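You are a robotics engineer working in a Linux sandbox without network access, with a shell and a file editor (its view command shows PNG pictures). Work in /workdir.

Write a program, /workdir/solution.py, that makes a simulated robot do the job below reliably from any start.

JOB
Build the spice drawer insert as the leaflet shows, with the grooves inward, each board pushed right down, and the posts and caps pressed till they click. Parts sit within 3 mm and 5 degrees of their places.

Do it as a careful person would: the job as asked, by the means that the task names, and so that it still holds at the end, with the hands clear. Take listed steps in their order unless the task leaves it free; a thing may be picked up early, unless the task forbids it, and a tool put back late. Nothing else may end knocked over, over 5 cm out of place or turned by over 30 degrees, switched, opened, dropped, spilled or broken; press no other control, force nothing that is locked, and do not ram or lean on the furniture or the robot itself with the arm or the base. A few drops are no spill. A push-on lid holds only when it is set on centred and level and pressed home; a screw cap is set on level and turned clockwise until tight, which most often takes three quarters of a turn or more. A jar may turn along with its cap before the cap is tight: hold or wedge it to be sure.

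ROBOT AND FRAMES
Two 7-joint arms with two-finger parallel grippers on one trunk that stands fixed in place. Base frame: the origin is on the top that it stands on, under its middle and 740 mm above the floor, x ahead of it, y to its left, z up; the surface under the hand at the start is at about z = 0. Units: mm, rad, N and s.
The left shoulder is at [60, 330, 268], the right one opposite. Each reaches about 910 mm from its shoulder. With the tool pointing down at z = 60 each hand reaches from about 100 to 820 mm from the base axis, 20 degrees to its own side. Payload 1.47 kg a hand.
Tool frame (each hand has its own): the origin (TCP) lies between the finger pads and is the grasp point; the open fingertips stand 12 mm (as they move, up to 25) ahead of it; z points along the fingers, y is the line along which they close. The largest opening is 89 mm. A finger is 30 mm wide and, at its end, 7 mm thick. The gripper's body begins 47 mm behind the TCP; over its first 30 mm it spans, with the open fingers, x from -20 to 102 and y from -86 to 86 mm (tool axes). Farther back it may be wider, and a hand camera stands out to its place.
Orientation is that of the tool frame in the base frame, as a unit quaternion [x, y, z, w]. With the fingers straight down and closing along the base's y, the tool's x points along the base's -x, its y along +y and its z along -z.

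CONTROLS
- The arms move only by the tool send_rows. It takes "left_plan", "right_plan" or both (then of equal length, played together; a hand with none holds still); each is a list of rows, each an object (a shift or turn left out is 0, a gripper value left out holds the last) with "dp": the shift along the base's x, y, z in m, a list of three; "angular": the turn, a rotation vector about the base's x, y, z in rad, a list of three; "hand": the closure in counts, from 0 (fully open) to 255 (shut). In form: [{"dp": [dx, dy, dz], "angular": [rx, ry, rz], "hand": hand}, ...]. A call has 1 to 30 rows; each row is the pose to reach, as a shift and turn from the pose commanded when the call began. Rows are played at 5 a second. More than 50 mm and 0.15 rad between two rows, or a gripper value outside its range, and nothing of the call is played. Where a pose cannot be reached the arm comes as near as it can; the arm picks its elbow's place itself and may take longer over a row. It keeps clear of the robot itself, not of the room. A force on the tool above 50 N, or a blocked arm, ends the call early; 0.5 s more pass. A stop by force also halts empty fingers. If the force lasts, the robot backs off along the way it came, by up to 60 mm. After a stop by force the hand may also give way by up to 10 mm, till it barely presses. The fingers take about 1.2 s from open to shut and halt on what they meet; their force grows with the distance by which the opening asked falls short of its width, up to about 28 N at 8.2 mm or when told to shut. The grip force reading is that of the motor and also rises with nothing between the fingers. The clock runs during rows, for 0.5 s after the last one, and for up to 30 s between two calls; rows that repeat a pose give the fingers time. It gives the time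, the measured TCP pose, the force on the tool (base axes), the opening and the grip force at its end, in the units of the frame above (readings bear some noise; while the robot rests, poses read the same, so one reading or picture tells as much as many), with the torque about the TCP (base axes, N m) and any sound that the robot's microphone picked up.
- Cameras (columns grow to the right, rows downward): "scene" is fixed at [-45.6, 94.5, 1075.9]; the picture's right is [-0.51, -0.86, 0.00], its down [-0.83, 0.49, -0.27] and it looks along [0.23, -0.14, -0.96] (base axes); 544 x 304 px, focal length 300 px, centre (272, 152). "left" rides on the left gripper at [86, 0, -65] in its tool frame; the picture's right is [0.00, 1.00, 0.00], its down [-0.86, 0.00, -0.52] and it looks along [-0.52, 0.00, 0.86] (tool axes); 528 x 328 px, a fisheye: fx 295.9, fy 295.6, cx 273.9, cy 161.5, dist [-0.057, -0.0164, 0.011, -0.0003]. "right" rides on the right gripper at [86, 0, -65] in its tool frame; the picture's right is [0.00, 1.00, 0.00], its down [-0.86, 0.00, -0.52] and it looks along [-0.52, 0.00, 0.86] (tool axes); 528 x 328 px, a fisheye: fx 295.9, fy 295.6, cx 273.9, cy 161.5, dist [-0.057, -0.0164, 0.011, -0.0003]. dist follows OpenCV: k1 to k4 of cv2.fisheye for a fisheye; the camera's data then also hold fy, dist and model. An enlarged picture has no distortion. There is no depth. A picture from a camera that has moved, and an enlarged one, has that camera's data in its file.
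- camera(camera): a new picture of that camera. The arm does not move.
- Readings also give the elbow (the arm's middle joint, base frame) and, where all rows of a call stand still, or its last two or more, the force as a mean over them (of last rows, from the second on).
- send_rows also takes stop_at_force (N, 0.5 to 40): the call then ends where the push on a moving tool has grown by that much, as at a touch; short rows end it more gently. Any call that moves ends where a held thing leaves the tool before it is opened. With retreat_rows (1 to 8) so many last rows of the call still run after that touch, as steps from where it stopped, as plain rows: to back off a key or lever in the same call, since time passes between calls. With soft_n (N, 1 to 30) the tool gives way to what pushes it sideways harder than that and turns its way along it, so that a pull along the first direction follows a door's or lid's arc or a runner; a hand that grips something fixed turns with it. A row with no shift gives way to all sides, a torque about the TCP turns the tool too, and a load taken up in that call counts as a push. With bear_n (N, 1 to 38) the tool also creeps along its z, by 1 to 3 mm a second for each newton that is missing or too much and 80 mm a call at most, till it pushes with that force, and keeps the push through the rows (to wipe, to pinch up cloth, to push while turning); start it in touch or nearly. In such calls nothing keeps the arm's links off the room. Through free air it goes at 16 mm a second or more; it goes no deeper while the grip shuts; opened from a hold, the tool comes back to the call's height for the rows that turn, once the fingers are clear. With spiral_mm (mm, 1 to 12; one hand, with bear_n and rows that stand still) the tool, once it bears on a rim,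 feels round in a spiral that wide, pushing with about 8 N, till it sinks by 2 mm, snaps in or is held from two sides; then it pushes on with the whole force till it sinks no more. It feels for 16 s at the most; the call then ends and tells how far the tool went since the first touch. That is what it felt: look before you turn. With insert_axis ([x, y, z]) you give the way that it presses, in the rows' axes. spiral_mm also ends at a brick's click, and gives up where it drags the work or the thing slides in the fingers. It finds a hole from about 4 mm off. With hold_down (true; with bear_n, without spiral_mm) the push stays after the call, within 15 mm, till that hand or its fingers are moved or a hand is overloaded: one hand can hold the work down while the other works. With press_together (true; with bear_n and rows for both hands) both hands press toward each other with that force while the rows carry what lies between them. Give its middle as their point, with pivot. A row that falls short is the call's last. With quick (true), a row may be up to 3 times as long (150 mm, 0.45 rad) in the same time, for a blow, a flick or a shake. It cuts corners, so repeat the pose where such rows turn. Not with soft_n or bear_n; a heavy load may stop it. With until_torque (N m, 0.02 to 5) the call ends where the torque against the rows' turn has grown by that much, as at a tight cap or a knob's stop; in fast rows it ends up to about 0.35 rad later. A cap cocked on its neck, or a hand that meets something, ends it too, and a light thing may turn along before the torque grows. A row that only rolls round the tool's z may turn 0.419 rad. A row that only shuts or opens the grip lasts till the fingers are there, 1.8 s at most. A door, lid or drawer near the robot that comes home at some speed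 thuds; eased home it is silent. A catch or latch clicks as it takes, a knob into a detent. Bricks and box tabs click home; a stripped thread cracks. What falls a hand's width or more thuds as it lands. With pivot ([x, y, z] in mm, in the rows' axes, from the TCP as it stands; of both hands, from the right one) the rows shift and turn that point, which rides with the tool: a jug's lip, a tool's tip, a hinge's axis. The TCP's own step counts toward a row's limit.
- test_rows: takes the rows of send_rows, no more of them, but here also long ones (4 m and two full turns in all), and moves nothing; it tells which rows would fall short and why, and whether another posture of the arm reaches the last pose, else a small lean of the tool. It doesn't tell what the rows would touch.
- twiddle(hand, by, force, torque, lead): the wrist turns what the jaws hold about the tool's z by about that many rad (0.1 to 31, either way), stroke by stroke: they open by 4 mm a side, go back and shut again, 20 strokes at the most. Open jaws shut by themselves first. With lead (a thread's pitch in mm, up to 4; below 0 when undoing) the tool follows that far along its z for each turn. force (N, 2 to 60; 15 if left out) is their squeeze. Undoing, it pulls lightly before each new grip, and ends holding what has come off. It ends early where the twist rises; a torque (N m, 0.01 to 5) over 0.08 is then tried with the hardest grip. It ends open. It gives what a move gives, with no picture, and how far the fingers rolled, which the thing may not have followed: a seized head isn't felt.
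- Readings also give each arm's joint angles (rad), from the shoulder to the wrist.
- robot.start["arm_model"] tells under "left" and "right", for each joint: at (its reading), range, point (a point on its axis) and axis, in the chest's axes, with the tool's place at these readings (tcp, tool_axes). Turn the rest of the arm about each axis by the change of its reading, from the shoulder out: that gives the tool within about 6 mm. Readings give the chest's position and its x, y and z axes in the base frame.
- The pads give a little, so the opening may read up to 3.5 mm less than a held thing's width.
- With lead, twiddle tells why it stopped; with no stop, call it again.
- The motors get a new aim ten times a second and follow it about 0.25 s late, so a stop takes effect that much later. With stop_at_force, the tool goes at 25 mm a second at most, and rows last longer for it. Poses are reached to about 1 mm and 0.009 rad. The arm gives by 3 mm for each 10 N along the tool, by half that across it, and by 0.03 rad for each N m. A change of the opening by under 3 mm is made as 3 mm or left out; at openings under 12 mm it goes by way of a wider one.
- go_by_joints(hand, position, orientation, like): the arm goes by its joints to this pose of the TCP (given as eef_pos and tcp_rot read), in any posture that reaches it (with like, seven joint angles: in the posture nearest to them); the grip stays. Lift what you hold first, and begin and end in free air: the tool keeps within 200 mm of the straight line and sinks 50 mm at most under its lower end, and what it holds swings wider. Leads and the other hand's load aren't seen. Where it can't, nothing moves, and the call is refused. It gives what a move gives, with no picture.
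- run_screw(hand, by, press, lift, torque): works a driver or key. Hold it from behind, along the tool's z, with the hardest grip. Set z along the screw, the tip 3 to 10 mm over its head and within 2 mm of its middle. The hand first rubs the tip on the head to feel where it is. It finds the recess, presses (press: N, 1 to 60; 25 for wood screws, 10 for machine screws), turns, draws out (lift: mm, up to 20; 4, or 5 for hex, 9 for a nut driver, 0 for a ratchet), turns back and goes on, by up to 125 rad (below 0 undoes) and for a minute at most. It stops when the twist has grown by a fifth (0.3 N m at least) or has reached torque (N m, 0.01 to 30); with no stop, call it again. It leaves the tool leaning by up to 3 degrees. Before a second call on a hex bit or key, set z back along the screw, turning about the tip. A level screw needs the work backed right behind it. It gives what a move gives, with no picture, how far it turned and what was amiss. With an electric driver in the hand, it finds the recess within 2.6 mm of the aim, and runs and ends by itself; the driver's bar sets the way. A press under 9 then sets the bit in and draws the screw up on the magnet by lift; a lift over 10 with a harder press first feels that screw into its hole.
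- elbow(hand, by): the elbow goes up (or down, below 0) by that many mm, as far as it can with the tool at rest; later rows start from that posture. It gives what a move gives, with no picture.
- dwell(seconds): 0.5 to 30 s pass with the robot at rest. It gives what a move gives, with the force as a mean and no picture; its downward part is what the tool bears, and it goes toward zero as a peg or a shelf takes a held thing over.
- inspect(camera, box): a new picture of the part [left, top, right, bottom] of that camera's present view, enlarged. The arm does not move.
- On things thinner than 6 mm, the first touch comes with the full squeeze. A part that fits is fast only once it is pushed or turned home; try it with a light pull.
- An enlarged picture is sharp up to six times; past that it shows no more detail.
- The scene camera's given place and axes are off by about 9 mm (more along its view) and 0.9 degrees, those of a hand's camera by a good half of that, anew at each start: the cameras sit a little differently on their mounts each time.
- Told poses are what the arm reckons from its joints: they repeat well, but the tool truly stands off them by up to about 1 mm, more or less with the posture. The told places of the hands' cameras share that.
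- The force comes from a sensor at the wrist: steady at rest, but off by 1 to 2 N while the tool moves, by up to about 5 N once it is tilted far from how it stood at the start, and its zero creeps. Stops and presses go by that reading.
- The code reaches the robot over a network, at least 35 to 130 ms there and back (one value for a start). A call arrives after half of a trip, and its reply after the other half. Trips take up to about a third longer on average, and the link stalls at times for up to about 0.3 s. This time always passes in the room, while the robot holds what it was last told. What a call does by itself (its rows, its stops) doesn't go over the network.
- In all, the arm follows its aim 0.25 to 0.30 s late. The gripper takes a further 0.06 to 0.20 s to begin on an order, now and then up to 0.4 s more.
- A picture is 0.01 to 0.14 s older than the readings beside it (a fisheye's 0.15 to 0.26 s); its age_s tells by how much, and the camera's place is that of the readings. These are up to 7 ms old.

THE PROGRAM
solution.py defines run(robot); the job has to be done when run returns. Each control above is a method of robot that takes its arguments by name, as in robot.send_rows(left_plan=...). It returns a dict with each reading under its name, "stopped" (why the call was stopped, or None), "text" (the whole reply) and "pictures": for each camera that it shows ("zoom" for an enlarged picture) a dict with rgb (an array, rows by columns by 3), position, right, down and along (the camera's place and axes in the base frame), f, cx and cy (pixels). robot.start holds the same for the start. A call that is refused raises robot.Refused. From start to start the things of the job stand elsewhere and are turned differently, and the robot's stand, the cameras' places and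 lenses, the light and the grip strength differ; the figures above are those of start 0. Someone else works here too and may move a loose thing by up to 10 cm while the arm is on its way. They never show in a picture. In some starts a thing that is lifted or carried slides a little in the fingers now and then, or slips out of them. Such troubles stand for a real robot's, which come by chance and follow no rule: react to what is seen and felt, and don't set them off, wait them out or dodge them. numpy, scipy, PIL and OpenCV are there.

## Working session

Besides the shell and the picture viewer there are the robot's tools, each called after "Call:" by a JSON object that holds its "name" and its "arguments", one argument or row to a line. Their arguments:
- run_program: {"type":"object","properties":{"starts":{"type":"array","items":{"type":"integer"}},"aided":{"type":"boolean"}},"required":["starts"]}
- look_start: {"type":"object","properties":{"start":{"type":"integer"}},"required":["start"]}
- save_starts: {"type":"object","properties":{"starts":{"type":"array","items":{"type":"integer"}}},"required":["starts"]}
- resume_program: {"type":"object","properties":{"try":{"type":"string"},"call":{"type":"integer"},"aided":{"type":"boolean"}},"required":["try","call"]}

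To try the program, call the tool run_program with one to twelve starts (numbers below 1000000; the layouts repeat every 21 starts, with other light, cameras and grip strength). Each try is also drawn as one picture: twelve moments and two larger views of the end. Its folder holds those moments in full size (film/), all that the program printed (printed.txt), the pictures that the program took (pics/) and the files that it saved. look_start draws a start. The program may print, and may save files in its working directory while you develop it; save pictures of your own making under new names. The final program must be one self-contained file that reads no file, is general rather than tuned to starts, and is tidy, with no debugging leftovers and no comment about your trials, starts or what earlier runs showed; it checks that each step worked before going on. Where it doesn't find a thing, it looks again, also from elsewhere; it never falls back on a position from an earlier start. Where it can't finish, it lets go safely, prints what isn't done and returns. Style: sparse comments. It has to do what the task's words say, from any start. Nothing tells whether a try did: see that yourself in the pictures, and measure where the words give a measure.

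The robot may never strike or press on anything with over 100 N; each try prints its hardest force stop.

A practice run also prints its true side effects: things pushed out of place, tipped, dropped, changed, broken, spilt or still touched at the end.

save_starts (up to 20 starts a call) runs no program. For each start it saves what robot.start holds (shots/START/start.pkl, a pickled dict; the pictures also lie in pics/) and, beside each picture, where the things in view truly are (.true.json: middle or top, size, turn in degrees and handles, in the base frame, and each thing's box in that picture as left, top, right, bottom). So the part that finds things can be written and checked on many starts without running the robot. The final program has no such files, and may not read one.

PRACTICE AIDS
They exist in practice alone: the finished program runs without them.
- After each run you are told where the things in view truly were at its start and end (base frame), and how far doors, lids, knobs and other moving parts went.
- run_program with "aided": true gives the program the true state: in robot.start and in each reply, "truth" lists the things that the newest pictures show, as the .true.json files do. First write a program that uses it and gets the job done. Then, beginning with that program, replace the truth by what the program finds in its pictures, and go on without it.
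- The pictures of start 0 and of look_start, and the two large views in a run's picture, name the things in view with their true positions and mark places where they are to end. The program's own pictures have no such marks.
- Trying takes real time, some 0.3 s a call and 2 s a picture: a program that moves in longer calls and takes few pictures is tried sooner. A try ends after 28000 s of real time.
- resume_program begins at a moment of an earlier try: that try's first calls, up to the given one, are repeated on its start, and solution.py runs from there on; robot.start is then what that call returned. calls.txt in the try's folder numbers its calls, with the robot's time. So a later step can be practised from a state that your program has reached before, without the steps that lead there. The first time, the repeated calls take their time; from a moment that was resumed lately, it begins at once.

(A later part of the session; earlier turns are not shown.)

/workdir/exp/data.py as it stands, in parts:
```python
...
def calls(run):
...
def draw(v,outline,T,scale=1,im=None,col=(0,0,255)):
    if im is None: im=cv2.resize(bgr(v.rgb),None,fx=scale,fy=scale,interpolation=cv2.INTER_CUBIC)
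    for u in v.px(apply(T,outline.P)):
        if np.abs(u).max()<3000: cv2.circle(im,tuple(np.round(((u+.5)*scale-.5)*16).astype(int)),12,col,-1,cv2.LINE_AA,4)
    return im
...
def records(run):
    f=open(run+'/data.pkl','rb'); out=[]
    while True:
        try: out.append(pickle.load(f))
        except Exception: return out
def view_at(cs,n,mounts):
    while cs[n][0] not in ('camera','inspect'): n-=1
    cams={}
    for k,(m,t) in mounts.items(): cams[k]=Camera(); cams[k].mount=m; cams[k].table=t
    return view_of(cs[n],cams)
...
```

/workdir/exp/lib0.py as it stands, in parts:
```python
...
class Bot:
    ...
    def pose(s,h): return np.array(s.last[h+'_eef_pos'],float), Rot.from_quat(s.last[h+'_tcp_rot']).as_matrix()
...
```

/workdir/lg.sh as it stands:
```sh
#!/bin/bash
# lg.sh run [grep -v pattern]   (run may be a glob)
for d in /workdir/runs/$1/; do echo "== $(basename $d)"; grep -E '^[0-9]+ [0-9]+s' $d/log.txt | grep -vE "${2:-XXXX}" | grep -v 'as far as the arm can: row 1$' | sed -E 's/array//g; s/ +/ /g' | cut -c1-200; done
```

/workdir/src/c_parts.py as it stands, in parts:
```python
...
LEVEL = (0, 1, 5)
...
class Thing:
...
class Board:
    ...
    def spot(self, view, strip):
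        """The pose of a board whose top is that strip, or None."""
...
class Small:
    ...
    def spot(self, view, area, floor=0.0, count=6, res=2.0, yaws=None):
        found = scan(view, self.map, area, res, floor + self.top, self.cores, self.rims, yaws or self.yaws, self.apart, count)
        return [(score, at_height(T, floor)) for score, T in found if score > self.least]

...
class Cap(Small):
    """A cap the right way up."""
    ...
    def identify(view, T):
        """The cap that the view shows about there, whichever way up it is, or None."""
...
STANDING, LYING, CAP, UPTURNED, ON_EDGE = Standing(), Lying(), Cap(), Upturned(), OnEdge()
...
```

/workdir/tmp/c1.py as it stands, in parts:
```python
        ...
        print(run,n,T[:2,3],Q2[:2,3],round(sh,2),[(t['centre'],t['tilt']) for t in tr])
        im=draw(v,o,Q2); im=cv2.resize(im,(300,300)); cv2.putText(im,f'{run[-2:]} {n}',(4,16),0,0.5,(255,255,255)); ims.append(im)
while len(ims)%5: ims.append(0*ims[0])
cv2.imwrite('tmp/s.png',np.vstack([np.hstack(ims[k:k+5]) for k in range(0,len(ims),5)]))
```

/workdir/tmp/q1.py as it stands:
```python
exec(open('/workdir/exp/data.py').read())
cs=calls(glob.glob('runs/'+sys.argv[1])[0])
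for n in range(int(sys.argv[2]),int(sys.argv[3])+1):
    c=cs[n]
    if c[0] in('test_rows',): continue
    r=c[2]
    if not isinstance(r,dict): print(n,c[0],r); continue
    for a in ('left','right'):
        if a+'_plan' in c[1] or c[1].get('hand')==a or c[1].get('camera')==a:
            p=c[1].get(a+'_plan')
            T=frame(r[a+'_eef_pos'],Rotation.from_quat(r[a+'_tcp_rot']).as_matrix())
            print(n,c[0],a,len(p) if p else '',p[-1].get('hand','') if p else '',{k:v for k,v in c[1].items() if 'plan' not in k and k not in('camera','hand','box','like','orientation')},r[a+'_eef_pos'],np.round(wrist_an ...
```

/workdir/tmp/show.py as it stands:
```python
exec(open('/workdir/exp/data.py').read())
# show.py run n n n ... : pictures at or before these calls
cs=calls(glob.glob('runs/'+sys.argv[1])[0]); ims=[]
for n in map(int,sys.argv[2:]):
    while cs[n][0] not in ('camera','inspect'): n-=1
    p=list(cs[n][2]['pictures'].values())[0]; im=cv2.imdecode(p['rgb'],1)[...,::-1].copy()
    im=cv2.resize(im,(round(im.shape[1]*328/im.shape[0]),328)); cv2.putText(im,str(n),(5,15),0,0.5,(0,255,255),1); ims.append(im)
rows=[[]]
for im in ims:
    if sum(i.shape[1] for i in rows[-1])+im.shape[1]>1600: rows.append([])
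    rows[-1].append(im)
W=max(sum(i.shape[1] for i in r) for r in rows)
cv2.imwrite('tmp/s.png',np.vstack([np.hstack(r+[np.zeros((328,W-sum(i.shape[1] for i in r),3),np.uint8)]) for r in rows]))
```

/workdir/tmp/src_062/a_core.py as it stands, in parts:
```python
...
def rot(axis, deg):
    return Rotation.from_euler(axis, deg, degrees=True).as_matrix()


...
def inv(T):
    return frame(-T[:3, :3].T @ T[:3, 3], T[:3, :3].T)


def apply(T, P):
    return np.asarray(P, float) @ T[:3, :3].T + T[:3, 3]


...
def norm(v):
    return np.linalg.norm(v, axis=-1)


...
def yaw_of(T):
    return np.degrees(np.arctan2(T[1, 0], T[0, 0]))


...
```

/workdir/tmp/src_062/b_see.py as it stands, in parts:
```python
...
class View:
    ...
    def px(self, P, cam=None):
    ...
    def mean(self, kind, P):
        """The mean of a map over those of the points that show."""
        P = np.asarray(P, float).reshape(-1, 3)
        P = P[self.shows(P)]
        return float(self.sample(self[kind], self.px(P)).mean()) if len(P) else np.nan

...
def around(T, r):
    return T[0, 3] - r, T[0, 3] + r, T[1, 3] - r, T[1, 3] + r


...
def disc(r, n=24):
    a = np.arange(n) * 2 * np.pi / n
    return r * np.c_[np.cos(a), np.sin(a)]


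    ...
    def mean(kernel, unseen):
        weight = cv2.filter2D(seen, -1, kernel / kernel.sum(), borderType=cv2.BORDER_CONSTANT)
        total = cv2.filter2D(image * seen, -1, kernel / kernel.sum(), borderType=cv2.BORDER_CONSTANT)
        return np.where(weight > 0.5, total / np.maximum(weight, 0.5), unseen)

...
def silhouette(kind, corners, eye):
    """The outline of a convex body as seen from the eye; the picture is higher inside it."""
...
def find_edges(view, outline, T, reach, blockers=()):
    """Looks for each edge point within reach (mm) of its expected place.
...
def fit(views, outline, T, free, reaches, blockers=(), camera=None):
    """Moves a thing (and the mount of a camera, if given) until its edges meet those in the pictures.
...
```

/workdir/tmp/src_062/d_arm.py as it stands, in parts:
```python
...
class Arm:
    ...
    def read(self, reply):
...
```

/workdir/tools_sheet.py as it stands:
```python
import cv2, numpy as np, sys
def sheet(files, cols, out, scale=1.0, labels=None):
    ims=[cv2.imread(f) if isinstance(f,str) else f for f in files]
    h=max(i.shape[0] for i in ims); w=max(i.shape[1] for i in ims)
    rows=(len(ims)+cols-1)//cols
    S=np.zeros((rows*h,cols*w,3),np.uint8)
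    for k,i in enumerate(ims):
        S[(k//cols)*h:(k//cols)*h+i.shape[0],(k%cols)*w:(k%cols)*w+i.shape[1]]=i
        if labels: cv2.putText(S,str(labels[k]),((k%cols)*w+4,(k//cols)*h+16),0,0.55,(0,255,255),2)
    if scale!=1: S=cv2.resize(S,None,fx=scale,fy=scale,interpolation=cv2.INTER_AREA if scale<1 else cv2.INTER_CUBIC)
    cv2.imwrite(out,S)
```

Call:
{"name": "run_program", "arguments": {
  "starts": [0,1,2,3,4,5,6,7],
  "aided": true
}}

```text
start 0: the program ran to its end; ended at 525 s after 387 calls; force stops 0; side effects: none; picture: runs/063_start0/film.png
truly, at the start (base frame, mm): insert base middle [328.0, -197.0, 6.0], turned -93.0 degrees; long side middle [310.0, 55.0, 28.0], turned 0.0 degrees; short side middle [275.0, -380.0, 28.0], turned 0.0 degrees; long divider middle [310.0, 125.0, 25.0], turned 0.0 degrees; long side middle [310.0, 20.0, 28.0], turned 0.0 degrees; short side middle [275.0, -415.0, 28.0], turned -180.0 degrees; long divider middle [310.0, 90.0, 25.0], turned 0.0 degrees; short divider middle [275.0, -450.0, 25.0], turned 0.0 degrees; short divider middle [275.0, -485.0, 25.0], turned 0.0 degrees; short divider middle [275.0, -520.0, 25.0], turned 0.0 degrees; corner post middle [59.0, 183.0, 11.0], turned 180.0 degrees; post cap middle [190.0, -614.0, 8.0], turned 159.0 degrees; corner post middle [190.0, 273.0, 11.0], turned -7.0 degrees; post cap middle [262.0, -566.0, 8.0], turned -88.0 degrees; corner post middle [320.0, 190.0, 39.0], turned -90.0 degrees; post cap middle [316.0, -585.0, 8.0], turned -41.0 degrees
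truly, at the end (base frame, mm): insert base middle [328.0, -197.0, 6.0], turned -93.0 degrees; long side middle [310.0, 55.0, 28.0], turned 0.0 degrees; short side middle [275.0, -380.0, 28.0], turned 0.0 degrees; long divider middle [310.0, 125.0, 25.0], turned 0.0 degrees; long side middle [310.0, 20.0, 28.0], turned 0.0 degrees; short side middle [275.0, -415.0, 28.0], turned -180.0 degrees; long divider middle [310.0, 90.0, 25.0], turned 0.0 degrees; short divider middle [275.0, -450.0, 25.0], turned 0.0 degrees; short divider middle [275.0, -485.0, 25.0], turned 0.0 degrees; short divider middle [275.0, -520.0, 25.0], turned 0.0 degrees; corner post middle [59.0, 183.0, 11.0], turned 180.0 degrees; post cap middle [293.0, -541.0, 8.0], turned -148.0 degrees; corner post middle [190.0, 273.0, 11.0], turned -7.0 degrees; post cap middle [262.0, -566.0, 8.0], turned -88.0 degrees; corner post middle [320.0, 190.0, 39.0], turned -90.0 degrees; post cap middle [328.0, -197.0, 20.0], turned 152.0 degrees
setback: a cap lies another way up
setback: a cap lies another way up
setback: a cap lies another way up
not fitted: 4 x post, 2 x long side, 2 x short side, 2 x long divider, 3 x short divider, 4 x cap

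start 1: the program ran to its end; ended at 550 s after 381 calls; force stops 0; side effects: none; picture: runs/063_start1/film.png
truly, at the start (base frame, mm): insert base middle [375.0, -179.0, 6.0], turned -81.0 degrees; long side middle [360.0, 55.0, 28.0], turned 0.0 degrees; short side middle [325.0, -380.0, 28.0], turned 0.0 degrees; long divider middle [360.0, 125.0, 25.0], turned 0.0 degrees; long side middle [360.0, 20.0, 28.0], turned 0.0 degrees; short side middle [325.0, -415.0, 28.0], turned -180.0 degrees; long divider middle [360.0, 90.0, 25.0], turned 0.0 degrees; short divider middle [325.0, -450.0, 25.0], turned 0.0 degrees; short divider middle [325.0, -485.0, 25.0], turned 0.0 degrees; short divider middle [325.0, -520.0, 25.0], turned 0.0 degrees; corner post middle [200.0, 238.0, 11.0], turned 173.0 degrees; post cap middle [305.0, -577.0, 8.0], turned 36.0 degrees; corner post middle [304.0, 312.0, 11.0], turned 80.0 degrees; post cap middle [227.0, -694.0, 8.0], turned 43.0 degrees; corner post middle [399.0, 252.0, 11.0], turned -155.0 degrees; post cap middle [533.0, -611.0, 8.0], turned -35.0 degrees
truly, at the end (base frame, mm): 
setback: a cap lies another way up
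not fitted: 4 x post, 2 x long side, 2 x short side, 2 x long divider, 3 x short divider, 4 x cap

start 2: the program ran to its end; ended at 478 s after 368 calls; force stops 0; side effects: none; picture: runs/063_start2/film.png
truly, at the start (base frame, mm): insert base middle [277.0, -169.0, 6.0], turned -99.0 degrees; long side middle [310.0, 55.0, 28.0], turned 0.0 degrees; short side middle [275.0, -380.0, 28.0], turned 0.0 degrees; long divider middle [310.0, 125.0, 25.0], turned 0.0 degrees; long side middle [310.0, 20.0, 28.0], turned 0.0 degrees; short side middle [275.0, -415.0, 28.0], turned -180.0 degrees; long divider middle [310.0, 90.0, 25.0], turned 0.0 degrees; short divider middle [275.0, -450.0, 25.0], turned 0.0 degrees; short divider middle [275.0, -485.0, 25.0], turned 0.0 degrees; short divider middle [275.0, -520.0, 25.0], turned 0.0 degrees; corner post middle [200.0, 190.0, 39.0], turned -90.0 degrees; corner post middle [229.0, 276.0, 11.0], turned 129.0 degrees; post cap middle [172.0, -586.0, 8.0], turned 84.0 degrees; corner post middle [460.0, 263.0, 11.0], turned -34.0 degrees; post cap middle [463.0, -539.0, 8.0], turned 101.0 degrees; corner post middle [528.0, 93.0, 11.0], turned 116.0 degrees
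truly, at the end (base frame, mm): 
setback: a cap lies another way up
not fitted: 4 x post, 2 x long side, 2 x short side, 2 x long divider, 3 x short divider, 4 x cap

start 3: the program ran to its end; ended at 1322 s after 1302 calls; force stops 0; side effects: none; picture: runs/063_start3/film.png
truly, at the start (base frame, mm): insert base middle [275.0, -188.0, 6.0], turned -83.0 degrees; long side middle [310.0, 55.0, 28.0], turned 0.0 degrees; short side middle [275.0, -380.0, 28.0], turned 0.0 degrees; long divider middle [310.0, 125.0, 25.0], turned 0.0 degrees; long side middle [310.0, 20.0, 28.0], turned 0.0 degrees; short side middle [275.0, -415.0, 28.0], turned -180.0 degrees; long divider middle [310.0, 90.0, 25.0], turned 0.0 degrees; short divider middle [275.0, -450.0, 25.0], turned 0.0 degrees; short divider middle [275.0, -485.0, 25.0], turned 0.0 degrees; short divider middle [275.0, -520.0, 25.0], turned 0.0 degrees; corner post middle [93.0, 194.0, 11.0], turned -72.0 degrees; post cap middle [175.0, -584.0, 8.0], turned -77.0 degrees; corner post middle [231.0, 284.0, 11.0], turned 142.0 degrees; post cap middle [94.0, -547.0, 8.0], turned 45.0 degrees; corner post middle [332.0, 321.0, 11.0], turned 14.0 degrees; post cap middle [379.0, -578.0, 8.0], turned -124.0 degrees
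truly, at the end (base frame, mm): insert base middle [275.0, -188.0, 6.0], turned -83.0 degrees; long side middle [310.0, 55.0, 28.0], turned 0.0 degrees; short side middle [275.0, -380.0, 28.0], turned 0.0 degrees; long divider middle [310.0, 125.0, 25.0], turned 0.0 degrees; long side middle [310.0, 20.0, 28.0], turned 0.0 degrees; short side middle [275.0, -415.0, 28.0], turned -180.0 degrees; long divider middle [310.0, 90.0, 25.0], turned 0.0 degrees; short divider middle [275.0, -450.0, 25.0], turned 0.0 degrees; short divider middle [275.0, -485.0, 25.0], turned 0.0 degrees; short divider middle [275.0, -520.0, 25.0], turned 0.0 degrees; corner post middle [93.0, 194.0, 11.0], turned -72.0 degrees; post cap middle [394.0, -593.0, 8.0], turned 96.0 degrees; corner post middle [231.0, 284.0, 11.0], turned 142.0 degrees; post cap middle [398.0, -619.0, 8.0], turned 10.0 degrees; corner post middle [332.0, 321.0, 11.0], turned 14.0 degrees; post cap middle [275.0, -189.0, 20.0], turned -148.0 degrees
truly, parts that move: black screws bin turns from 0 (shut) to 42 (open) degrees: -0 at the start, -0 to -0 on the way, -0 at the end; short screws bin turns from 0 (shut) to 42 (open) degrees: -0 at the start, -0 to -0 on the way, -0 at the end; spare dowels bin turns from 0 (shut) to 42 (open) degrees: -0 at the start, -0 to -0 on the way, -0 at the end
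setback: a cap lies another way up
setback: a cap is not where it was
setback: a cap is not where it was
not fitted: 4 x post, 2 x long side, 2 x short side, 2 x long divider, 3 x short divider, 4 x cap

start 4: the program ran to its end; ended at 512 s after 375 calls; force stops 0; side effects: none; picture: runs/063_start4/film.png
truly, at the start (base frame, mm): insert base middle [290.0, -166.0, 6.0], turned -95.0 degrees; long side middle [310.0, 55.0, 28.0], turned 0.0 degrees; short side middle [275.0, -380.0, 28.0], turned 0.0 degrees; long divider middle [310.0, 125.0, 25.0], turned 0.0 degrees; long side middle [310.0, 20.0, 28.0], turned 0.0 degrees; short side middle [275.0, -415.0, 28.0], turned -180.0 degrees; long divider middle [310.0, 90.0, 25.0], turned 0.0 degrees; short divider middle [275.0, -450.0, 25.0], turned 0.0 degrees; short divider middle [275.0, -485.0, 25.0], turned 0.0 degrees; short divider middle [275.0, -520.0, 25.0], turned 0.0 degrees; corner post middle [18.0, 159.0, 11.0], turned 77.0 degrees; post cap middle [77.0, -614.0, 8.0], turned 42.0 degrees; corner post middle [156.0, 278.0, 11.0], turned -117.0 degrees; post cap middle [157.0, -612.0, 8.0], turned -8.0 degrees; corner post middle [309.0, 255.0, 11.0], turned -97.0 degrees; post cap middle [298.0, -697.0, 8.0], turned 79.0 degrees
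truly, at the end (base frame, mm): 
setback: the fingers did not close on a cap
not fitted: 4 x post, 2 x long side, 2 x short side, 2 x long divider, 3 x short divider, 4 x cap

start 5: the program ran to its end; ended at 438 s after 297 calls; force stops 0; side effects: none; picture: runs/063_start5/film.png
truly, at the start (base frame, mm): insert base middle [309.0, -169.0, 6.0], turned -98.0 degrees; long side middle [310.0, 55.0, 28.0], turned 0.0 degrees; short side middle [275.0, -380.0, 28.0], turned 0.0 degrees; long divider middle [310.0, 125.0, 25.0], turned 0.0 degrees; long side middle [310.0, 20.0, 28.0], turned 0.0 degrees; short side middle [275.0, -415.0, 28.0], turned -180.0 degrees; long divider middle [310.0, 90.0, 25.0], turned 0.0 degrees; short divider middle [275.0, -450.0, 25.0], turned 0.0 degrees; short divider middle [275.0, -485.0, 25.0], turned 0.0 degrees; short divider middle [275.0, -520.0, 25.0], turned 0.0 degrees; corner post middle [145.0, 54.0, 11.0], turned -113.0 degrees; post cap middle [64.0, -638.0, 8.0], turned -94.0 degrees; corner post middle [199.0, 260.0, 11.0], turned -78.0 degrees; post cap middle [171.0, -554.0, 8.0], turned 78.0 degrees; corner post middle [338.0, 267.0, 11.0], turned -98.0 degrees; post cap middle [252.0, -636.0, 8.0], turned -17.0 degrees
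truly, at the end (base frame, mm): insert base middle [309.0, -169.0, 6.0], turned -98.0 degrees; long side middle [310.0, 55.0, 28.0], turned 0.0 degrees; short side middle [275.0, -380.0, 28.0], turned 0.0 degrees; long divider middle [310.0, 125.0, 25.0], turned 0.0 degrees; long side middle [310.0, 20.0, 28.0], turned 0.0 degrees; short side middle [275.0, -415.0, 28.0], turned -180.0 degrees; long divider middle [310.0, 90.0, 25.0], turned 0.0 degrees; short divider middle [275.0, -450.0, 25.0], turned 0.0 degrees; short divider middle [275.0, -485.0, 25.0], turned 0.0 degrees; short divider middle [275.0, -520.0, 25.0], turned 0.0 degrees; corner post middle [145.0, 54.0, 11.0], turned -113.0 degrees; post cap middle [314.0, -576.0, 14.0], turned 169.0 degrees; corner post middle [199.0, 260.0, 11.0], turned -78.0 degrees; post cap middle [171.0, -554.0, 8.0], turned 78.0 degrees; corner post middle [338.0, 267.0, 11.0], turned -98.0 degrees; post cap middle [310.0, -170.0, 20.0], turned 68.0 degrees
not fitted: 4 x post, 2 x long side, 2 x short side, 2 x long divider, 3 x short divider, 4 x cap

start 6: the program ran to its end; ended at 839 s after 679 calls; force stops 0; side effects: none; picture: runs/063_start6/film.png
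truly, at the start (base frame, mm): insert base middle [296.0, -187.0, 6.0], turned -95.0 degrees; long side middle [360.0, 55.0, 28.0], turned 0.0 degrees; short side middle [325.0, -380.0, 28.0], turned 0.0 degrees; long divider middle [360.0, 125.0, 25.0], turned 0.0 degrees; long side middle [360.0, 20.0, 28.0], turned 0.0 degrees; short side middle [325.0, -415.0, 28.0], turned -180.0 degrees; long divider middle [360.0, 90.0, 25.0], turned 0.0 degrees; short divider middle [325.0, -450.0, 25.0], turned 0.0 degrees; short divider middle [325.0, -485.0, 25.0], turned 0.0 degrees; short divider middle [325.0, -520.0, 25.0], turned 0.0 degrees; corner post middle [155.0, 180.0, 11.0], turned -33.0 degrees; post cap middle [129.0, -649.0, 8.0], turned -48.0 degrees; corner post middle [211.0, 285.0, 11.0], turned 31.0 degrees; post cap middle [208.0, -595.0, 8.0], turned 101.0 degrees; corner post middle [314.0, 271.0, 11.0], turned 67.0 degrees; post cap middle [464.0, -565.0, 8.0], turned -118.0 degrees
truly, at the end (base frame, mm): insert base middle [296.0, -187.0, 6.0], turned -95.0 degrees; long side middle [360.0, 55.0, 28.0], turned 0.0 degrees; short side middle [325.0, -380.0, 28.0], turned 0.0 degrees; long divider middle [360.0, 125.0, 25.0], turned 0.0 degrees; long side middle [360.0, 20.0, 28.0], turned 0.0 degrees; short side middle [325.0, -415.0, 28.0], turned -180.0 degrees; long divider middle [360.0, 90.0, 25.0], turned 0.0 degrees; short divider middle [325.0, -450.0, 25.0], turned 0.0 degrees; short divider middle [325.0, -485.0, 25.0], turned 0.0 degrees; short divider middle [325.0, -520.0, 25.0], turned 0.0 degrees; corner post middle [155.0, 180.0, 11.0], turned -33.0 degrees; post cap middle [263.0, -723.0, 8.0], turned 41.0 degrees;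 corner post middle [211.0, 285.0, 11.0], turned 31.0 degrees; post cap middle [297.0, -188.0, 20.0], turned 178.0 degrees; corner post middle [314.0, 271.0, 11.0], turned 67.0 degrees; post cap middle [340.0, -610.0, 8.0], turned 134.0 degrees
not fitted: 4 x post, 2 x long side, 2 x short side, 2 x long divider, 3 x short divider, 4 x cap

start 7: the program ran to its end; ended at 579 s after 432 calls; force stops 0; side effects: none; picture: runs/063_start7/film.png
truly, at the start (base frame, mm): insert base middle [276.0, -190.0, 6.0], turned -4.0 degrees; long side middle [310.0, 55.0, 28.0], turned 0.0 degrees; short side middle [275.0, -380.0, 28.0], turned 0.0 degrees; long divider middle [310.0, 125.0, 25.0], turned 0.0 degrees; long side middle [310.0, 20.0, 28.0], turned 0.0 degrees; short side middle [275.0, -415.0, 28.0], turned -180.0 degrees; long divider middle [310.0, 90.0, 25.0], turned 0.0 degrees; short divider middle [275.0, -450.0, 25.0], turned 0.0 degrees; short divider middle [275.0, -485.0, 25.0], turned 0.0 degrees; short divider middle [275.0, -520.0, 25.0], turned 0.0 degrees; corner post middle [7.0, 148.0, 11.0], turned -108.0 degrees; post cap middle [265.0, -690.0, 8.0], turned -65.0 degrees; corner post middle [198.0, 312.0, 11.0], turned -141.0 degrees; post cap middle [179.0, -569.0, 8.0], turned -78.0 degrees; corner post middle [318.0, 322.0, 11.0], turned -166.0 degrees; post cap middle [270.0, -570.0, 8.0], turned -166.0 degrees
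truly, at the end (base frame, mm): insert base middle [276.0, -190.0, 6.0], turned -4.0 degrees; long side middle [310.0, 55.0, 28.0], turned 0.0 degrees; short side middle [275.0, -380.0, 28.0], turned 0.0 degrees; long divider middle [310.0, 125.0, 25.0], turned 0.0 degrees; long side middle [310.0, 20.0, 28.0], turned 0.0 degrees; short side middle [275.0, -415.0, 28.0], turned -180.0 degrees; long divider middle [310.0, 90.0, 25.0], turned 0.0 degrees; short divider middle [275.0, -450.0, 25.0], turned 0.0 degrees; short divider middle [275.0, -485.0, 25.0], turned 0.0 degrees; short divider middle [275.0, -520.0, 25.0], turned 0.0 degrees; corner post middle [7.0, 148.0, 11.0], turned -108.0 degrees; post cap middle [344.0, -607.0, 14.0], turned -121.0 degrees; corner post middle [198.0, 312.0, 11.0], turned -141.0 degrees; post cap middle [197.0, -545.0, 13.0], turned -91.0 degrees; corner post middle [318.0, 322.0, 11.0], turned -166.0 degrees; post cap middle [275.0, -191.0, 20.0], turned -87.0 degrees
setback: a cap lies another way up
setback: a cap slipped out of the fingers
not fitted: 4 x post, 2 x long side, 2 x short side, 2 x long divider, 3 x short divider, 4 x cap
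```

```bash
cd /workdir; ./lg.sh '063*' | grep -E '==|SETBACK|DROPPED|DONE|FAILED|identify|missing|loose|grip|STOP' | sed -E "s/\[\('cap/cap/; s/, \('long.*//" | awk '!/missing/ || !m++ {print} !/missing/{m=0}' | cut -c1-110 | grep -v 'identify Cap [01]\.[0-9]* 0\.[89]' | grep -v 'grip cap 27 26\.[5-9]'
```

```text
== 063_start0
82 101s loose capC', 4)
100 142s DROPPED [ 340.76 -565.93 74. ] 61
145 193s loose capC', 4)
164 230s DONE
180 249s DROPPED [ 401.88 -554.71 78.42] 63
215 293s loose capC', 4)
222 311s identify Upturned 0.74 0.95 0 180
222 311s SETBACK a cap lies another way up
231 317s identify Cap 0.84 0.69 0.48 0
231 317s SETBACK a cap lies another way up
252 344s DONE
268 362s DROPPED [ 373.32 -604.24 72.6 ] 51
308 414s loose capC', 4)
315 431s identify Upturned 0.41 0.78 0.43 180
315 431s SETBACK a cap lies another way up
325 440s identify Upturned 0.45 0.91 0 180
347 469s identify OnEdge 1.12 0.39 0.69 180
378 509s DONE
== 063_start1
82 106s loose capC', 4)
100 146s DROPPED [ 242.42 -606.23 76.25] 72
145 198s loose capC', 4)
164 236s DONE
171 241s identify Cap 1.01 1.0 0 -171
181 259s DROPPED [ 372.03 -570. 60.69] 50
225 310s loose capC', 4)
232 329s identify Upturned 0.59 0.89 0 90
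232 329s SETBACK a cap lies another way up
243 343s identify Upturned 0.51 0.77 0.5 180
265 376s identify OnEdge 1.14 0.36 0.71 180
296 418s DONE
316 448s DROPPED [ 377.94 -586.35 109.7 ] 68
355 500s loose capC', 4)
365 524s identify Cap 0.91 1.0 0 90
377 541s DONE
== 063_start2
81 95s loose capC', 4)
98 132s DROPPED [ 253.76 -617.33 101.2 ] 54
142 177s loose capC', 4)
162 216s DONE
169 219s identify Cap 1.01 1.0 0 -159
178 232s DROPPED [ 338.49 -558.28 102.18] 53
212 270s loose capC', 4)
231 305s DONE
238 308s identify Cap 1.0 1.0 0 -159
248 325s DROPPED [ 236.41 -630.98 98.14] 59
292 370s loose capC', 4)
299 388s identify Upturned 0.67 0.88 0 90
299 388s SETBACK a cap lies another way up
310 400s identify Upturned 0.51 0.8 0.51 180
329 421s identify OnEdge 1.15 0.42 0.71 180
364 471s DONE
== 063_start3
88 105s loose capC', 4)
96 129s identify Cap 1.01 1.0 0 90
101 136s grip cap 27 26.4 [-0.04 0.18 -0.24] [-0.2 -0.3 0.7]
106 146s DROPPED [ 200.08 -546.32 88.43] 76
150 192s loose capC', 4)
169 229s DONE
185 248s DROPPED [ 399.27 -589.39 87.53] 59
221 292s missing {'cap': 2} [ 399.27 -589.39]
375 475s loose capC', 3)
386 493s identify Cap 1.0 1.0 0 90
398 508s DONE
409 521s identify Cap 0.92 1.0 0 -173
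419 536s DROPPED [ 417.98 -632.4 91.51] 64
459 588s missing {'cap': 1} [ 417.98 -632.4 ]
606 760s loose capC', 3)
673 780s identify Upturned 0.35 0.66 0.57 90
673 780s SETBACK a cap lies another way up
683 792s identify Upturned 0.45 0.56 0.53 -165
683 792s identify Upturned 0.45 0.56 0.49 -165
683 792s SETBACK a cap is not where it was
718 831s missing {'cap': 1} [ 381.01 -625.77]
866 1007s loose capC', 3)
1070 1031s identify Upturned 0.4 0.46 0.36 165
1070 1031s identify Upturned 0.4 0.46 0.36 165
1070 1031s SETBACK a cap is not where it was
1103 1069s missing {'post': 2, 'cap': 1} [ 390.25 -620.55]
1279 1290s loose capC', 3)
1298 1316s DONE
== 063_start4
87 106s loose capC', 4)
95 131s identify Cap 1.0 1.0 0 90
105 146s DROPPED [ 380.87 -621.13 67.93] 65
145 198s loose capC', 4)
164 236s DONE
171 239s identify Cap 1.01 1.0 0 -155
180 255s DROPPED [ 314.98 -613.4 81.68] 61
216 297s loose capC', 4)
235 333s DONE
242 337s identify Cap 1.0 1.0 0 175
252 352s DROPPED [ 312.53 -578.5 95.71] 62
296 400s loose capC', 4)
308 424s grip cap 27 0.0 [-0.64 -0.32 -0.15] [-0.9 2.2 -2.8]
308 424s SETBACK the fingers did not close on a cap
352 469s loose capC', 4)
371 506s DONE
== 063_start5
82 102s loose capC', 4)
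90 128s identify Cap 0.99 1.0 0 90
99 143s DROPPED [ 203.96 -561.46 102.86] 56
135 190s loose capC', 4)
154 228s DONE
161 232s identify Cap 1.02 1.0 0 -158
170 249s DROPPED [ 383.99 -618.67 69.54] 52
205 293s loose capC', 4)
224 331s DONE
231 334s identify Cap 1.0 1.0 0 -158
236 341s grip cap 27 26.4 [ 0.32 0.75 -0.31] [-0.1 -0.8 -0.1]
240 349s DROPPED [ 420.56 -561.34 94.17] 59
274 390s loose capC', 4)
293 429s DONE
== 063_start6
82 100s loose capC', 4)
99 136s DROPPED [ 309.33 -617.08 107.64] 51
134 179s loose capC', 4)
141 199s identify Cap 1.02 1.0 0 90
146 206s grip cap 27 26.3 [-0.04 -0.2 0.12] [-0.8 0.1 0.1]
153 218s DONE
169 239s DROPPED [ 238.11 -596.44 84.84] 58
213 289s missing {'cap': 1} [ 238.11 -596.44]
365 482s loose capC', 3)
376 503s identify Cap 0.87 1.0 0 90
388 518s DONE
408 546s DROPPED [ 312.56 -620.07 108.01] 50
453 597s missing {'cap': 1} [ 312.56 -620.07]
606 785s loose capC', 3)
662 813s identify Cap 1.05 1.0 0 90
674 830s DONE
== 063_start7
82 97s loose capC', 4)
99 135s DROPPED [ 260.31 -558.03 78.27] 59
134 177s loose capC', 4)
153 214s DONE
160 220s identify Cap 1.0 1.0 0 90
169 235s DROPPED [ 445.19 -547.54 107.1 ] 66
211 278s loose capC', 4)
238 320s DONE
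264 354s DROPPED [ 413.69 -586.53 86.28] 64
298 392s loose capC', 4)
305 409s identify Upturned 0.69 0.92 0 180
305 409s SETBACK a cap lies another way up
314 416s identify Upturned 0.48 0.8 0.53 180
320 425s STOP stopped in row 4 (right hand): the held thing left the tool; the commanded pose is now the measu
320 425s SETBACK a cap slipped out of the fingers
354 464s missing {'cap': 1} [ 353.21 -608.27]
408 543s loose capC', 4)
428 573s DONE
```

```bash
cd /workdir && cat > tmp/c5.py <<'E'
exec(open('/workdir/exp/data.py').read())
ims=[]
for arg in sys.argv[1:]:
    run,ns=arg.split(':'); run=glob.glob('runs/'+run)[0]
    cs=calls(run); R={r[0]:r for r in records(run) if r[1]=='examine'}
    for n in map(int,ns.split(',')):
        _,_,(k,T,seen),m=R[n]; v=view_at(cs,n,m)
        starts = [Q for _, Q in CAP.spot(v, around(T, 65), T[2, 3], 1, 1.0, (yaw_of(T),))]
        t = next(filter(None, (Cap.identify(v, Q) for Q in starts + [T])), None) or Thing(CAP,(starts+[T])[0])
        tr=[(t['centre'],t['tilt']) for t in v.truth if 'cap' in t['name'] and norm(np.array(t['centre'][:2])-T[:2,3])<50]
        print(run[5:],n,type(t.kind).__name__,t.pose[:2,3],round(yaw_of(t.pose)),tr)
        im=draw(v,silhouette('shade',t.kind.shape,apply(inv(t.pose),v.eye)),t.pose); im=cv2.resize(im,(300,300)); cv2.putText(im,f'{run[-2:]} {n}',(4,16),0,0.5,(255,255,255)); ims.append(im)
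while len(ims)%5: ims.append(0*ims[0])
cv2.imwrite('tmp/s.png',np.vstack([np.hstack(ims[k:k+5]) for k in range(0,len(ims),5)]))
E
python tmp/c5.py 063_start0:222,231,315,325,347 063_start1:232,243,265 063_start2:329 063_start3:673,683,1070 063_start7:305,314 063_start6:376; python tmp/q1.py 063_start7 315 320 | cut -c1-200;  python tmp/q1.py 063_start0 326 360 | cut -c1-200
```

```text
063_start0 222 Upturned [ 391.15 -543.34] 180 []
063_start0 231 Cap [ 388.58 -543.93] 0 []
063_start0 315 Upturned [ 466.14 -638.97] 180 [([467.0, -637.0, 8.0], 180)]
063_start0 325 Upturned [ 465.7  -638.62] 180 [([467.0, -637.0, 8.0], 180)]
063_start0 347 OnEdge [ 417.35 -618.91] 180 [([419.0, -617.0, 14.0], 90)]
063_start1 232 Upturned [ 319.86 -633.74] 90 []
063_start1 243 Upturned [ 318.93 -633.2 ] 180 []
063_start1 265 OnEdge [ 378.86 -619.1 ] 180 []
063_start2 329 OnEdge [ 299.23 -659.05] 180 []
063_start3 673 Upturned [ 397.7  -620.77] 90 [([393.0, -593.0, 8.0], 180), ([398.0, -619.0, 8.0], 180)]
063_start3 683 Cap [ 397.7  -622.77] -165 [([393.0, -593.0, 8.0], 180), ([398.0, -619.0, 8.0], 180)]
063_start3 1070 Cap [ 397.14 -622.  ] 165 [([393.0, -593.0, 8.0], 180), ([398.0, -619.0, 8.0], 180)]
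063_start7 305 Upturned [ 372.1  -608.52] 180 [([372.0, -610.0, 8.0], 180)]
063_start7 314 Upturned [ 371.38 -608.72] 180 [([372.0, -610.0, 8.0], 180)]
063_start6 376 Cap [ 295.12 -187.8 ] 90 [([296.0, -188.0, 20.0], 0)]
316 send_rows right 1 136 {} [355.5, -609.8, 98.1] [-180.   60.    0.] F [0.3, 0.3, -0.6] T [-0.03, -0.06, -0.06] w 41.6  []
317 send_rows right 1  {} [354.2, -609.4, 70.3] [180.  60.   0.] F [0.4, 0.7, -0.5] T [-0.05, -0.06, -0.09] w 41.6  []
318 send_rows right 9  {'stop_at_force': 6} [354.2, -608.9, 28.5] [180.  60.   0.] F [0.5, 0.3, -0.8] T [-0.03, -0.09, -0.05] w 41.6  []
319 send_rows right 1 255 {} [354.2, -609.0, 28.7] [180.  60.   0.] F [0.5, 0.6, -0.5] T [-0.05, -0.06, -0.08] w 26.5  []
320 send_rows right 4  {} [353.9, -609.1, 57.8] [180.  60.   0.] F [0.2, 0.4, -0.8] T [-0.03, -0.1, -0.06] w 0.0 stopped in row 4 (right hand): the held thing left the tool; the comma []
327 send_rows right 1 136 {} [448.7, -638.2, 98.1] [180.  60.  -0.] F [-0.5, -0.9, -0.5] T [0.07, -0.12, 0.11] w 41.5  []
328 send_rows right 1  {} [448.2, -637.8, 70.1] [180.  60.  -0.] F [-0.5, -0.9, -0.7] T [0.06, -0.13, 0.1] w 41.5  []
329 send_rows right 9  {'stop_at_force': 6} [447.7, -637.9, 28.4] [180.  60.  -0.] F [-0.4, -0.8, -0.6] T [0.06, -0.12, 0.1] w 41.5  []
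330 send_rows right 1 255 {} [447.8, -637.7, 28.3] [-180.   60.    0.] F [-0.6, -0.9, -0.4] T [0.06, -0.13, 0.11] w 26.7  []
331 send_rows right 4  {} [448.4, -637.9, 58.2] [180.  60.   0.] F [-0.7, -0.8, -0.8] T [0.05, -0.15, 0.09] w 26.7  []
334 send_rows right 13  {} [440.3, -619.0, 77.1] [-180.  -30.    0.] F [-0.7, -0.9, -0.2] T [0.13, -0.08, -0.06] w 26.7  []
335 send_rows right 13  {'stop_at_force': 2.5} [440.3, -619.1, 32.5] [180. -30.   0.] F [-0.7, -0.7, 0.6] T [0.17, -0.11, -0.07] w 26.7 stopped in row 11 (right hand): the force on the tool changed by
336 send_rows right 1 150 {} [440.2, -619.2, 32.4] [180. -30.   0.] F [-0.9, -1.2, 0.0] T [0.16, -0.11, -0.08] w 36.5  []
337 send_rows right 5  {} [440.4, -619.2, 102.7] [180. -30.   0.] F [-0.8, -1.1, -0.3] T [0.15, -0.07, -0.08] w 36.5  []
339 send_rows right 15  {} [329.7, -329.4, 360.4] [-90.  -0.   0.] F [-0.3, -0.6, -0.3] T [0.1, -0.03, 0.01] w 36.5  []
340 go_by_joints right   {'position': [330.0, -330.0, 360.0]} [330.3, -330.3, 359.4] [-90.  -0.   0.] F [-0.2, -0.5, -0.4] T [0.07, -0.03, 0.0] w 36.5  []
344 send_rows right 15 0 {} [408.3, -619.2, 102.5] [-180.   32.    0.] F [-0.2, -0.4, -0.2] T [0.05, -0.05, 0.04] w 88.4  []
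346 camera right   {} [408.5, -618.9, 102.5] [-180.   32.    0.] F [-0.1, -0.2, -0.4] T [0.03, -0.05, 0.02] w 88.4  []
347 inspect right   {} [408.5, -618.9, 102.5] [-180.   32.    0.] F [-0.1, -0.2, -0.4] T [0.03, -0.05, 0.02] w 88.4  []
349 send_rows right 1 136 {} [408.5, -618.7, 102.4] [180.  32.   0.] F [-0.2, -0.3, -0.4] T [0.04, -0.07, 0.02] w 41.2  []
350 send_rows right 1  {} [406.1, -618.1, 74.0] [180.  32.   0.] F [-0.3, -0.1, -0.5] T [0.02, -0.07, 0.01] w 41.2  []
351 send_rows right 9  {'stop_at_force': 6} [406.8, -618.1, 32.6] [180.  32.   0.] F [-0.2, -0.3, -0.4] T [0.03, -0.06, 0.04] w 41.2  []
352 send_rows right 1 255 {} [405.9, -617.4, 32.3] [180.  32.   0.] F [-0.2, -0.5, -0.4] T [0.06, -0.07, 0.05] w 26.7  []
353 send_rows right 4  {} [406.6, -617.6, 62.3] [180.  32.   0.] F [-0.2, -0.4, -0.5] T [0.05, -0.06, 0.03] w 26.7  []
356 send_rows right 9  {} [389.9, -653.9, 78.2] [-150.  -28.    0.] F [-0.5, -1.7, -0.2] T [0.23, -0.07, -0.08] w 26.7  []
357 send_rows right 14  {'stop_at_force': 2.5} [389.1, -653.7, 33.6] [-150.  -28.   -0.] F [-0.7, -1.4, -0.2] T [0.19, -0.09, -0.05] w 26.7 stopped in row 11 (right hand): the force on the tool change
358 send_rows right 1 150 {} [389.0, -653.7, 33.6] [-150.  -28.   -0.] F [-0.9, -1.4, 0.0] T [0.19, -0.11, -0.04] w 36.8  []
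359 send_rows right 5  {} [389.0, -653.5, 104.0] [-150.  -28.    0.] F [-0.9, -1.4, -0.3] T [0.18, -0.1, -0.04] w 36.8  []
```

View /workdir/tmp/s.png

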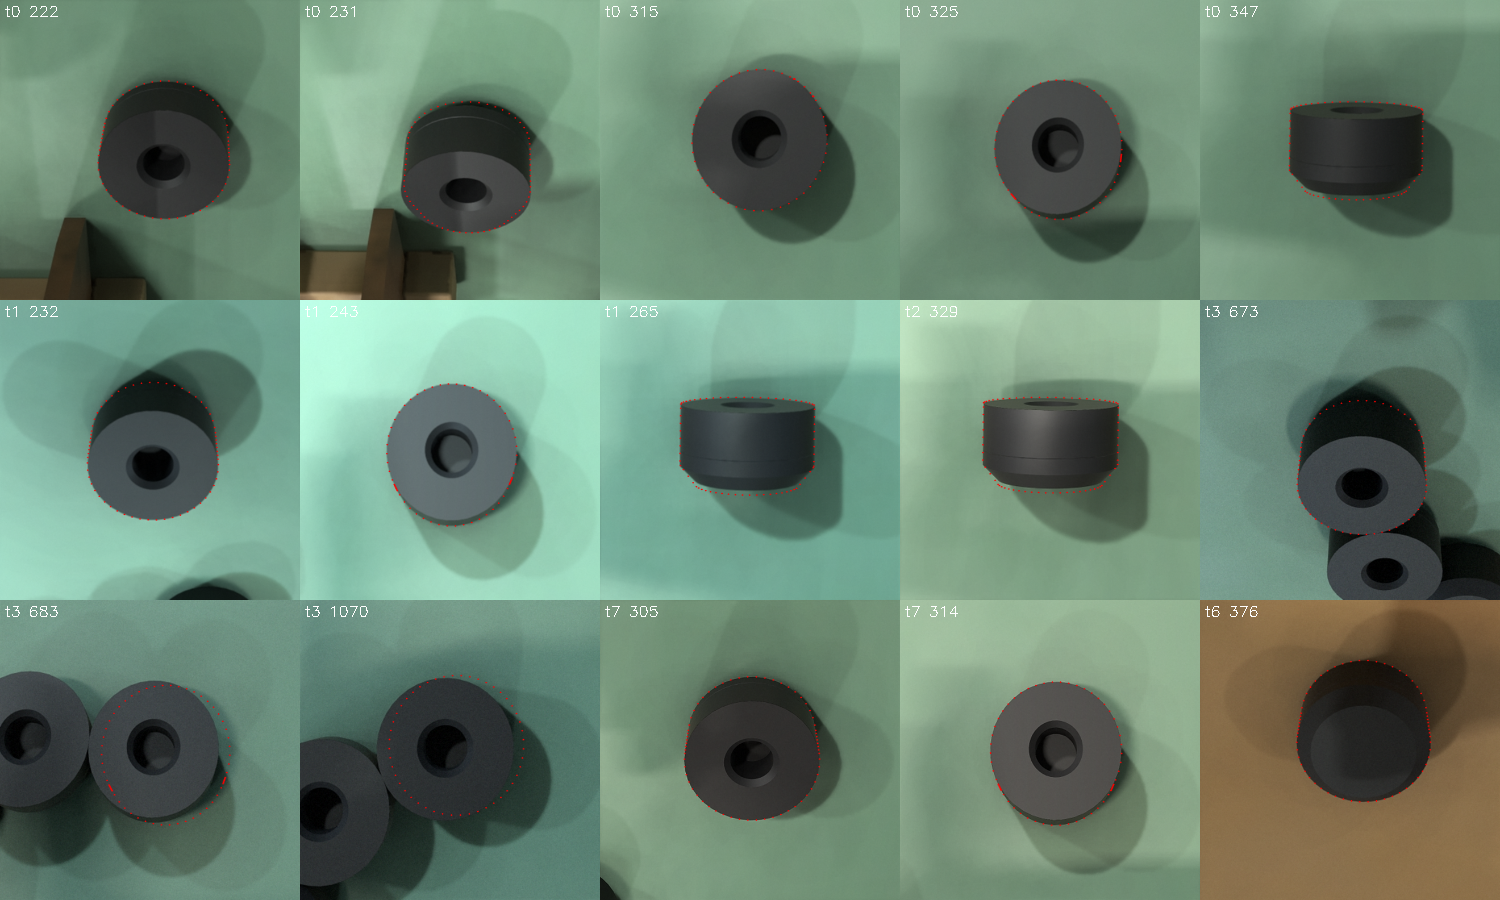

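```bash
cd /workdir && cat > tmp/c6.py <<'E'
exec(open('/workdir/exp/data.py').read())
items=[(v,T,0) for v,T in pickle.load(open('tmp/caps.pkl','rb'))]
for run in sorted(glob.glob('runs/063*')):
    cs=calls(run)
    for r in records(run):
        if r[1]=='examine' and r[2][2] is not None:
            v=view_at(cs,r[0],r[3]); t=Cap.identify(v,r[2][2])
            if t and t.kind is not CAP: items.append((v,t.pose,1 if t.kind is ON_EDGE else 2))
def shape(p,q):
    S=np.concatenate([np.c_[disc(r,96),np.full(96,z)] for r,z in ((p[0],0),(p[0],p[1]),(p[2],p[3]))])
    return (S-(0,0,p[3]/2))@rot('y',90*q).T+(0,0,p[0] if q==1 else p[3]/2)
def resid(p,q0):
    out=[]
    for v,T,q in items:
        if q!=q0: continue
        o=silhouette('shade',shape(p,q),apply(inv(T),v.eye))
        Q,sh=fit([v],o,T,LEVEL if q==1 else (0,1),(1.5,0.8))
        tried,ok,at,n,scale=find_edges(v,o,Q,1.0)
        m=((v.px(apply(Q,o.P[tried[ok]]))-at[ok])*n[ok]).sum(1)/scale[ok]
        out.append((np.mean(np.minimum(m**2,0.25)),np.median(m),sh))
    return np.round(np.mean(out,0),3)
for p in ((13.5,12,10.5,16),(13.5,12,10.5,15),(13.5,12.5,10.5,15),(13.5,12.5,10.5,15.5),(13.5,12,10.5,15.5),(13.6,12,10.5,15),(13.5,12.5,11,15)):
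    print(p,[resid(p,q) for q in range(3)])
E
timeout 500 python tmp/c6.py; python tmp/show.py 063_start6 200 206 213 222 230 240
```

```text
(13.5, 12, 10.5, 16) [array([0.02, 0.01, 0.93]), array([ 0.1 , -0.06,  0.64]), array([ 0.02, -0.02,  0.81])]
(13.5, 12, 10.5, 15) [array([0.01, 0.02, 0.96]), array([0.  , 0.01, 1.  ]), array([0.03, 0.04, 0.79])]
(13.5, 12.5, 10.5, 15) [array([ 0.02, -0.07,  0.96]), array([0.01, 0.01, 1.  ]), array([0.03, 0.02, 0.8 ])]
(13.5, 12.5, 10.5, 15.5) [array([ 0.02, -0.08,  0.96]), array([ 0.04, -0.2 ,  1.  ]), array([ 0.03, -0.01,  0.81])]
(13.5, 12, 10.5, 15.5) [array([0.01, 0.01, 0.96]), array([ 0.04, -0.12,  1.  ]), array([0.02, 0.01, 0.8 ])]
(13.6, 12, 10.5, 15) [array([ 0.01, -0.07,  0.96]), array([ 0.01, -0.  ,  1.  ]), array([ 0.02, -0.03,  0.81])]
(13.5, 12.5, 11, 15) [array([ 0.02, -0.08,  0.96]), array([ 0.01, -0.05,  1.  ]), array([0.03, 0.02, 0.8 ])]
```

View /workdir/tmp/s.png

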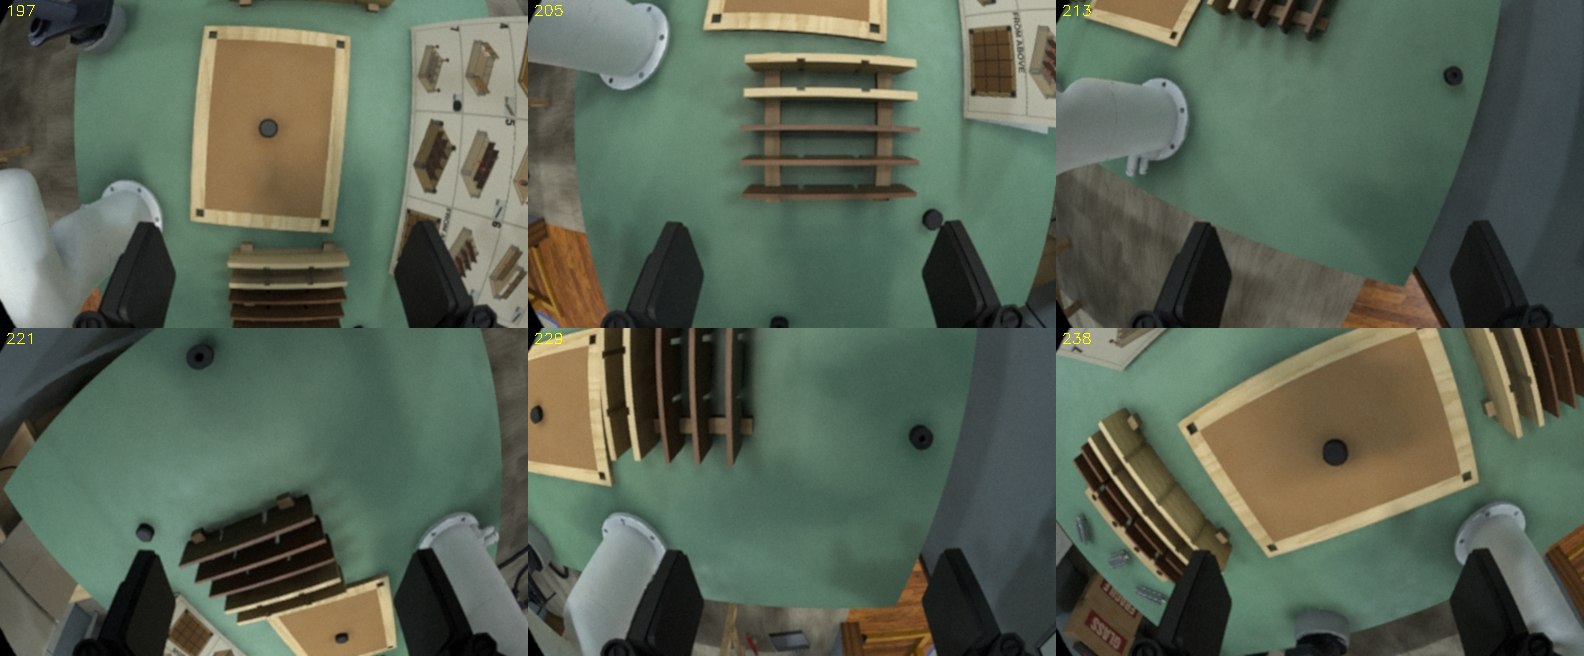

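```bash
cd /workdir && ./lg.sh 063_start6 | grep -E 'plan|DROP' | head; ls runs/063_start6/film | head -20; python - <<'E'
exec(open('/workdir/exp/data.py').read())
cs=calls('runs/063_start6'); last=None
for n,c in enumerate(cs):
    if c[0]=='camera':
        s=[(t['centre'],t['tilt']) for t in c[2].get('truth') or [] if 'cap' in t['name']]
        if s and s!=last and n<260: print(n,s)
        last=s
E
```

```text
84 100s plan right cap 0 [0. 0.5 0. ] [ 130. -650.] [90. -0. -0.] [150. -0. -0.]
99 136s DROPPED [ 309.33 -617.08 107.64] 51
136 179s plan right cap 0 [1.2 0.5 0.2] [ 208. -594.] [ 90. -15. -0.] [175. -15. 0.]
155 218s plan right cap 0 [3. 0.5 0. ] [ 547. -567.] [180. -0. -0.] [150. -0. -0.]
169 239s DROPPED [ 238.11 -596.44 84.84] 58
370 495s plan left cap 0 [3. 0.5 0. ] [ 297. -185.] [90. -0. -0.] [85. -0. -0.]
393 526s plan right cap 0 [3.3 0.5 0. ] [ 475. -565.] [180. -0. -0.] [150. -0. -0.]
408 546s DROPPED [ 312.56 -620.07 108.01] 50
656 804s plan left cap 11 [4.2 0.5 0. ] [ 293. -240.] [90. 15. -0.] [85. 15. 0.]
00_0s.png
01_26s.png
02_67s.png
03_94s.png
04_146s.png
05_193s.png
06_269s.png
07_335s.png
08_468s.png
09_581s.png
10_758s.png
11_839s.png
10 [([129.0, -649.0, 8.0], 0), ([208.0, -595.0, 8.0], 0), ([464.0, -565.0, 8.0], 0)]
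108 [([263.0, -723.0, 8.0], 180), ([208.0, -595.0, 8.0], 0), ([464.0, -565.0, 8.0], 0)]
159 [([263.0, -723.0, 8.0], 180), ([296.0, -188.0, 20.0], 0), ([464.0, -565.0, 8.0], 0)]
```

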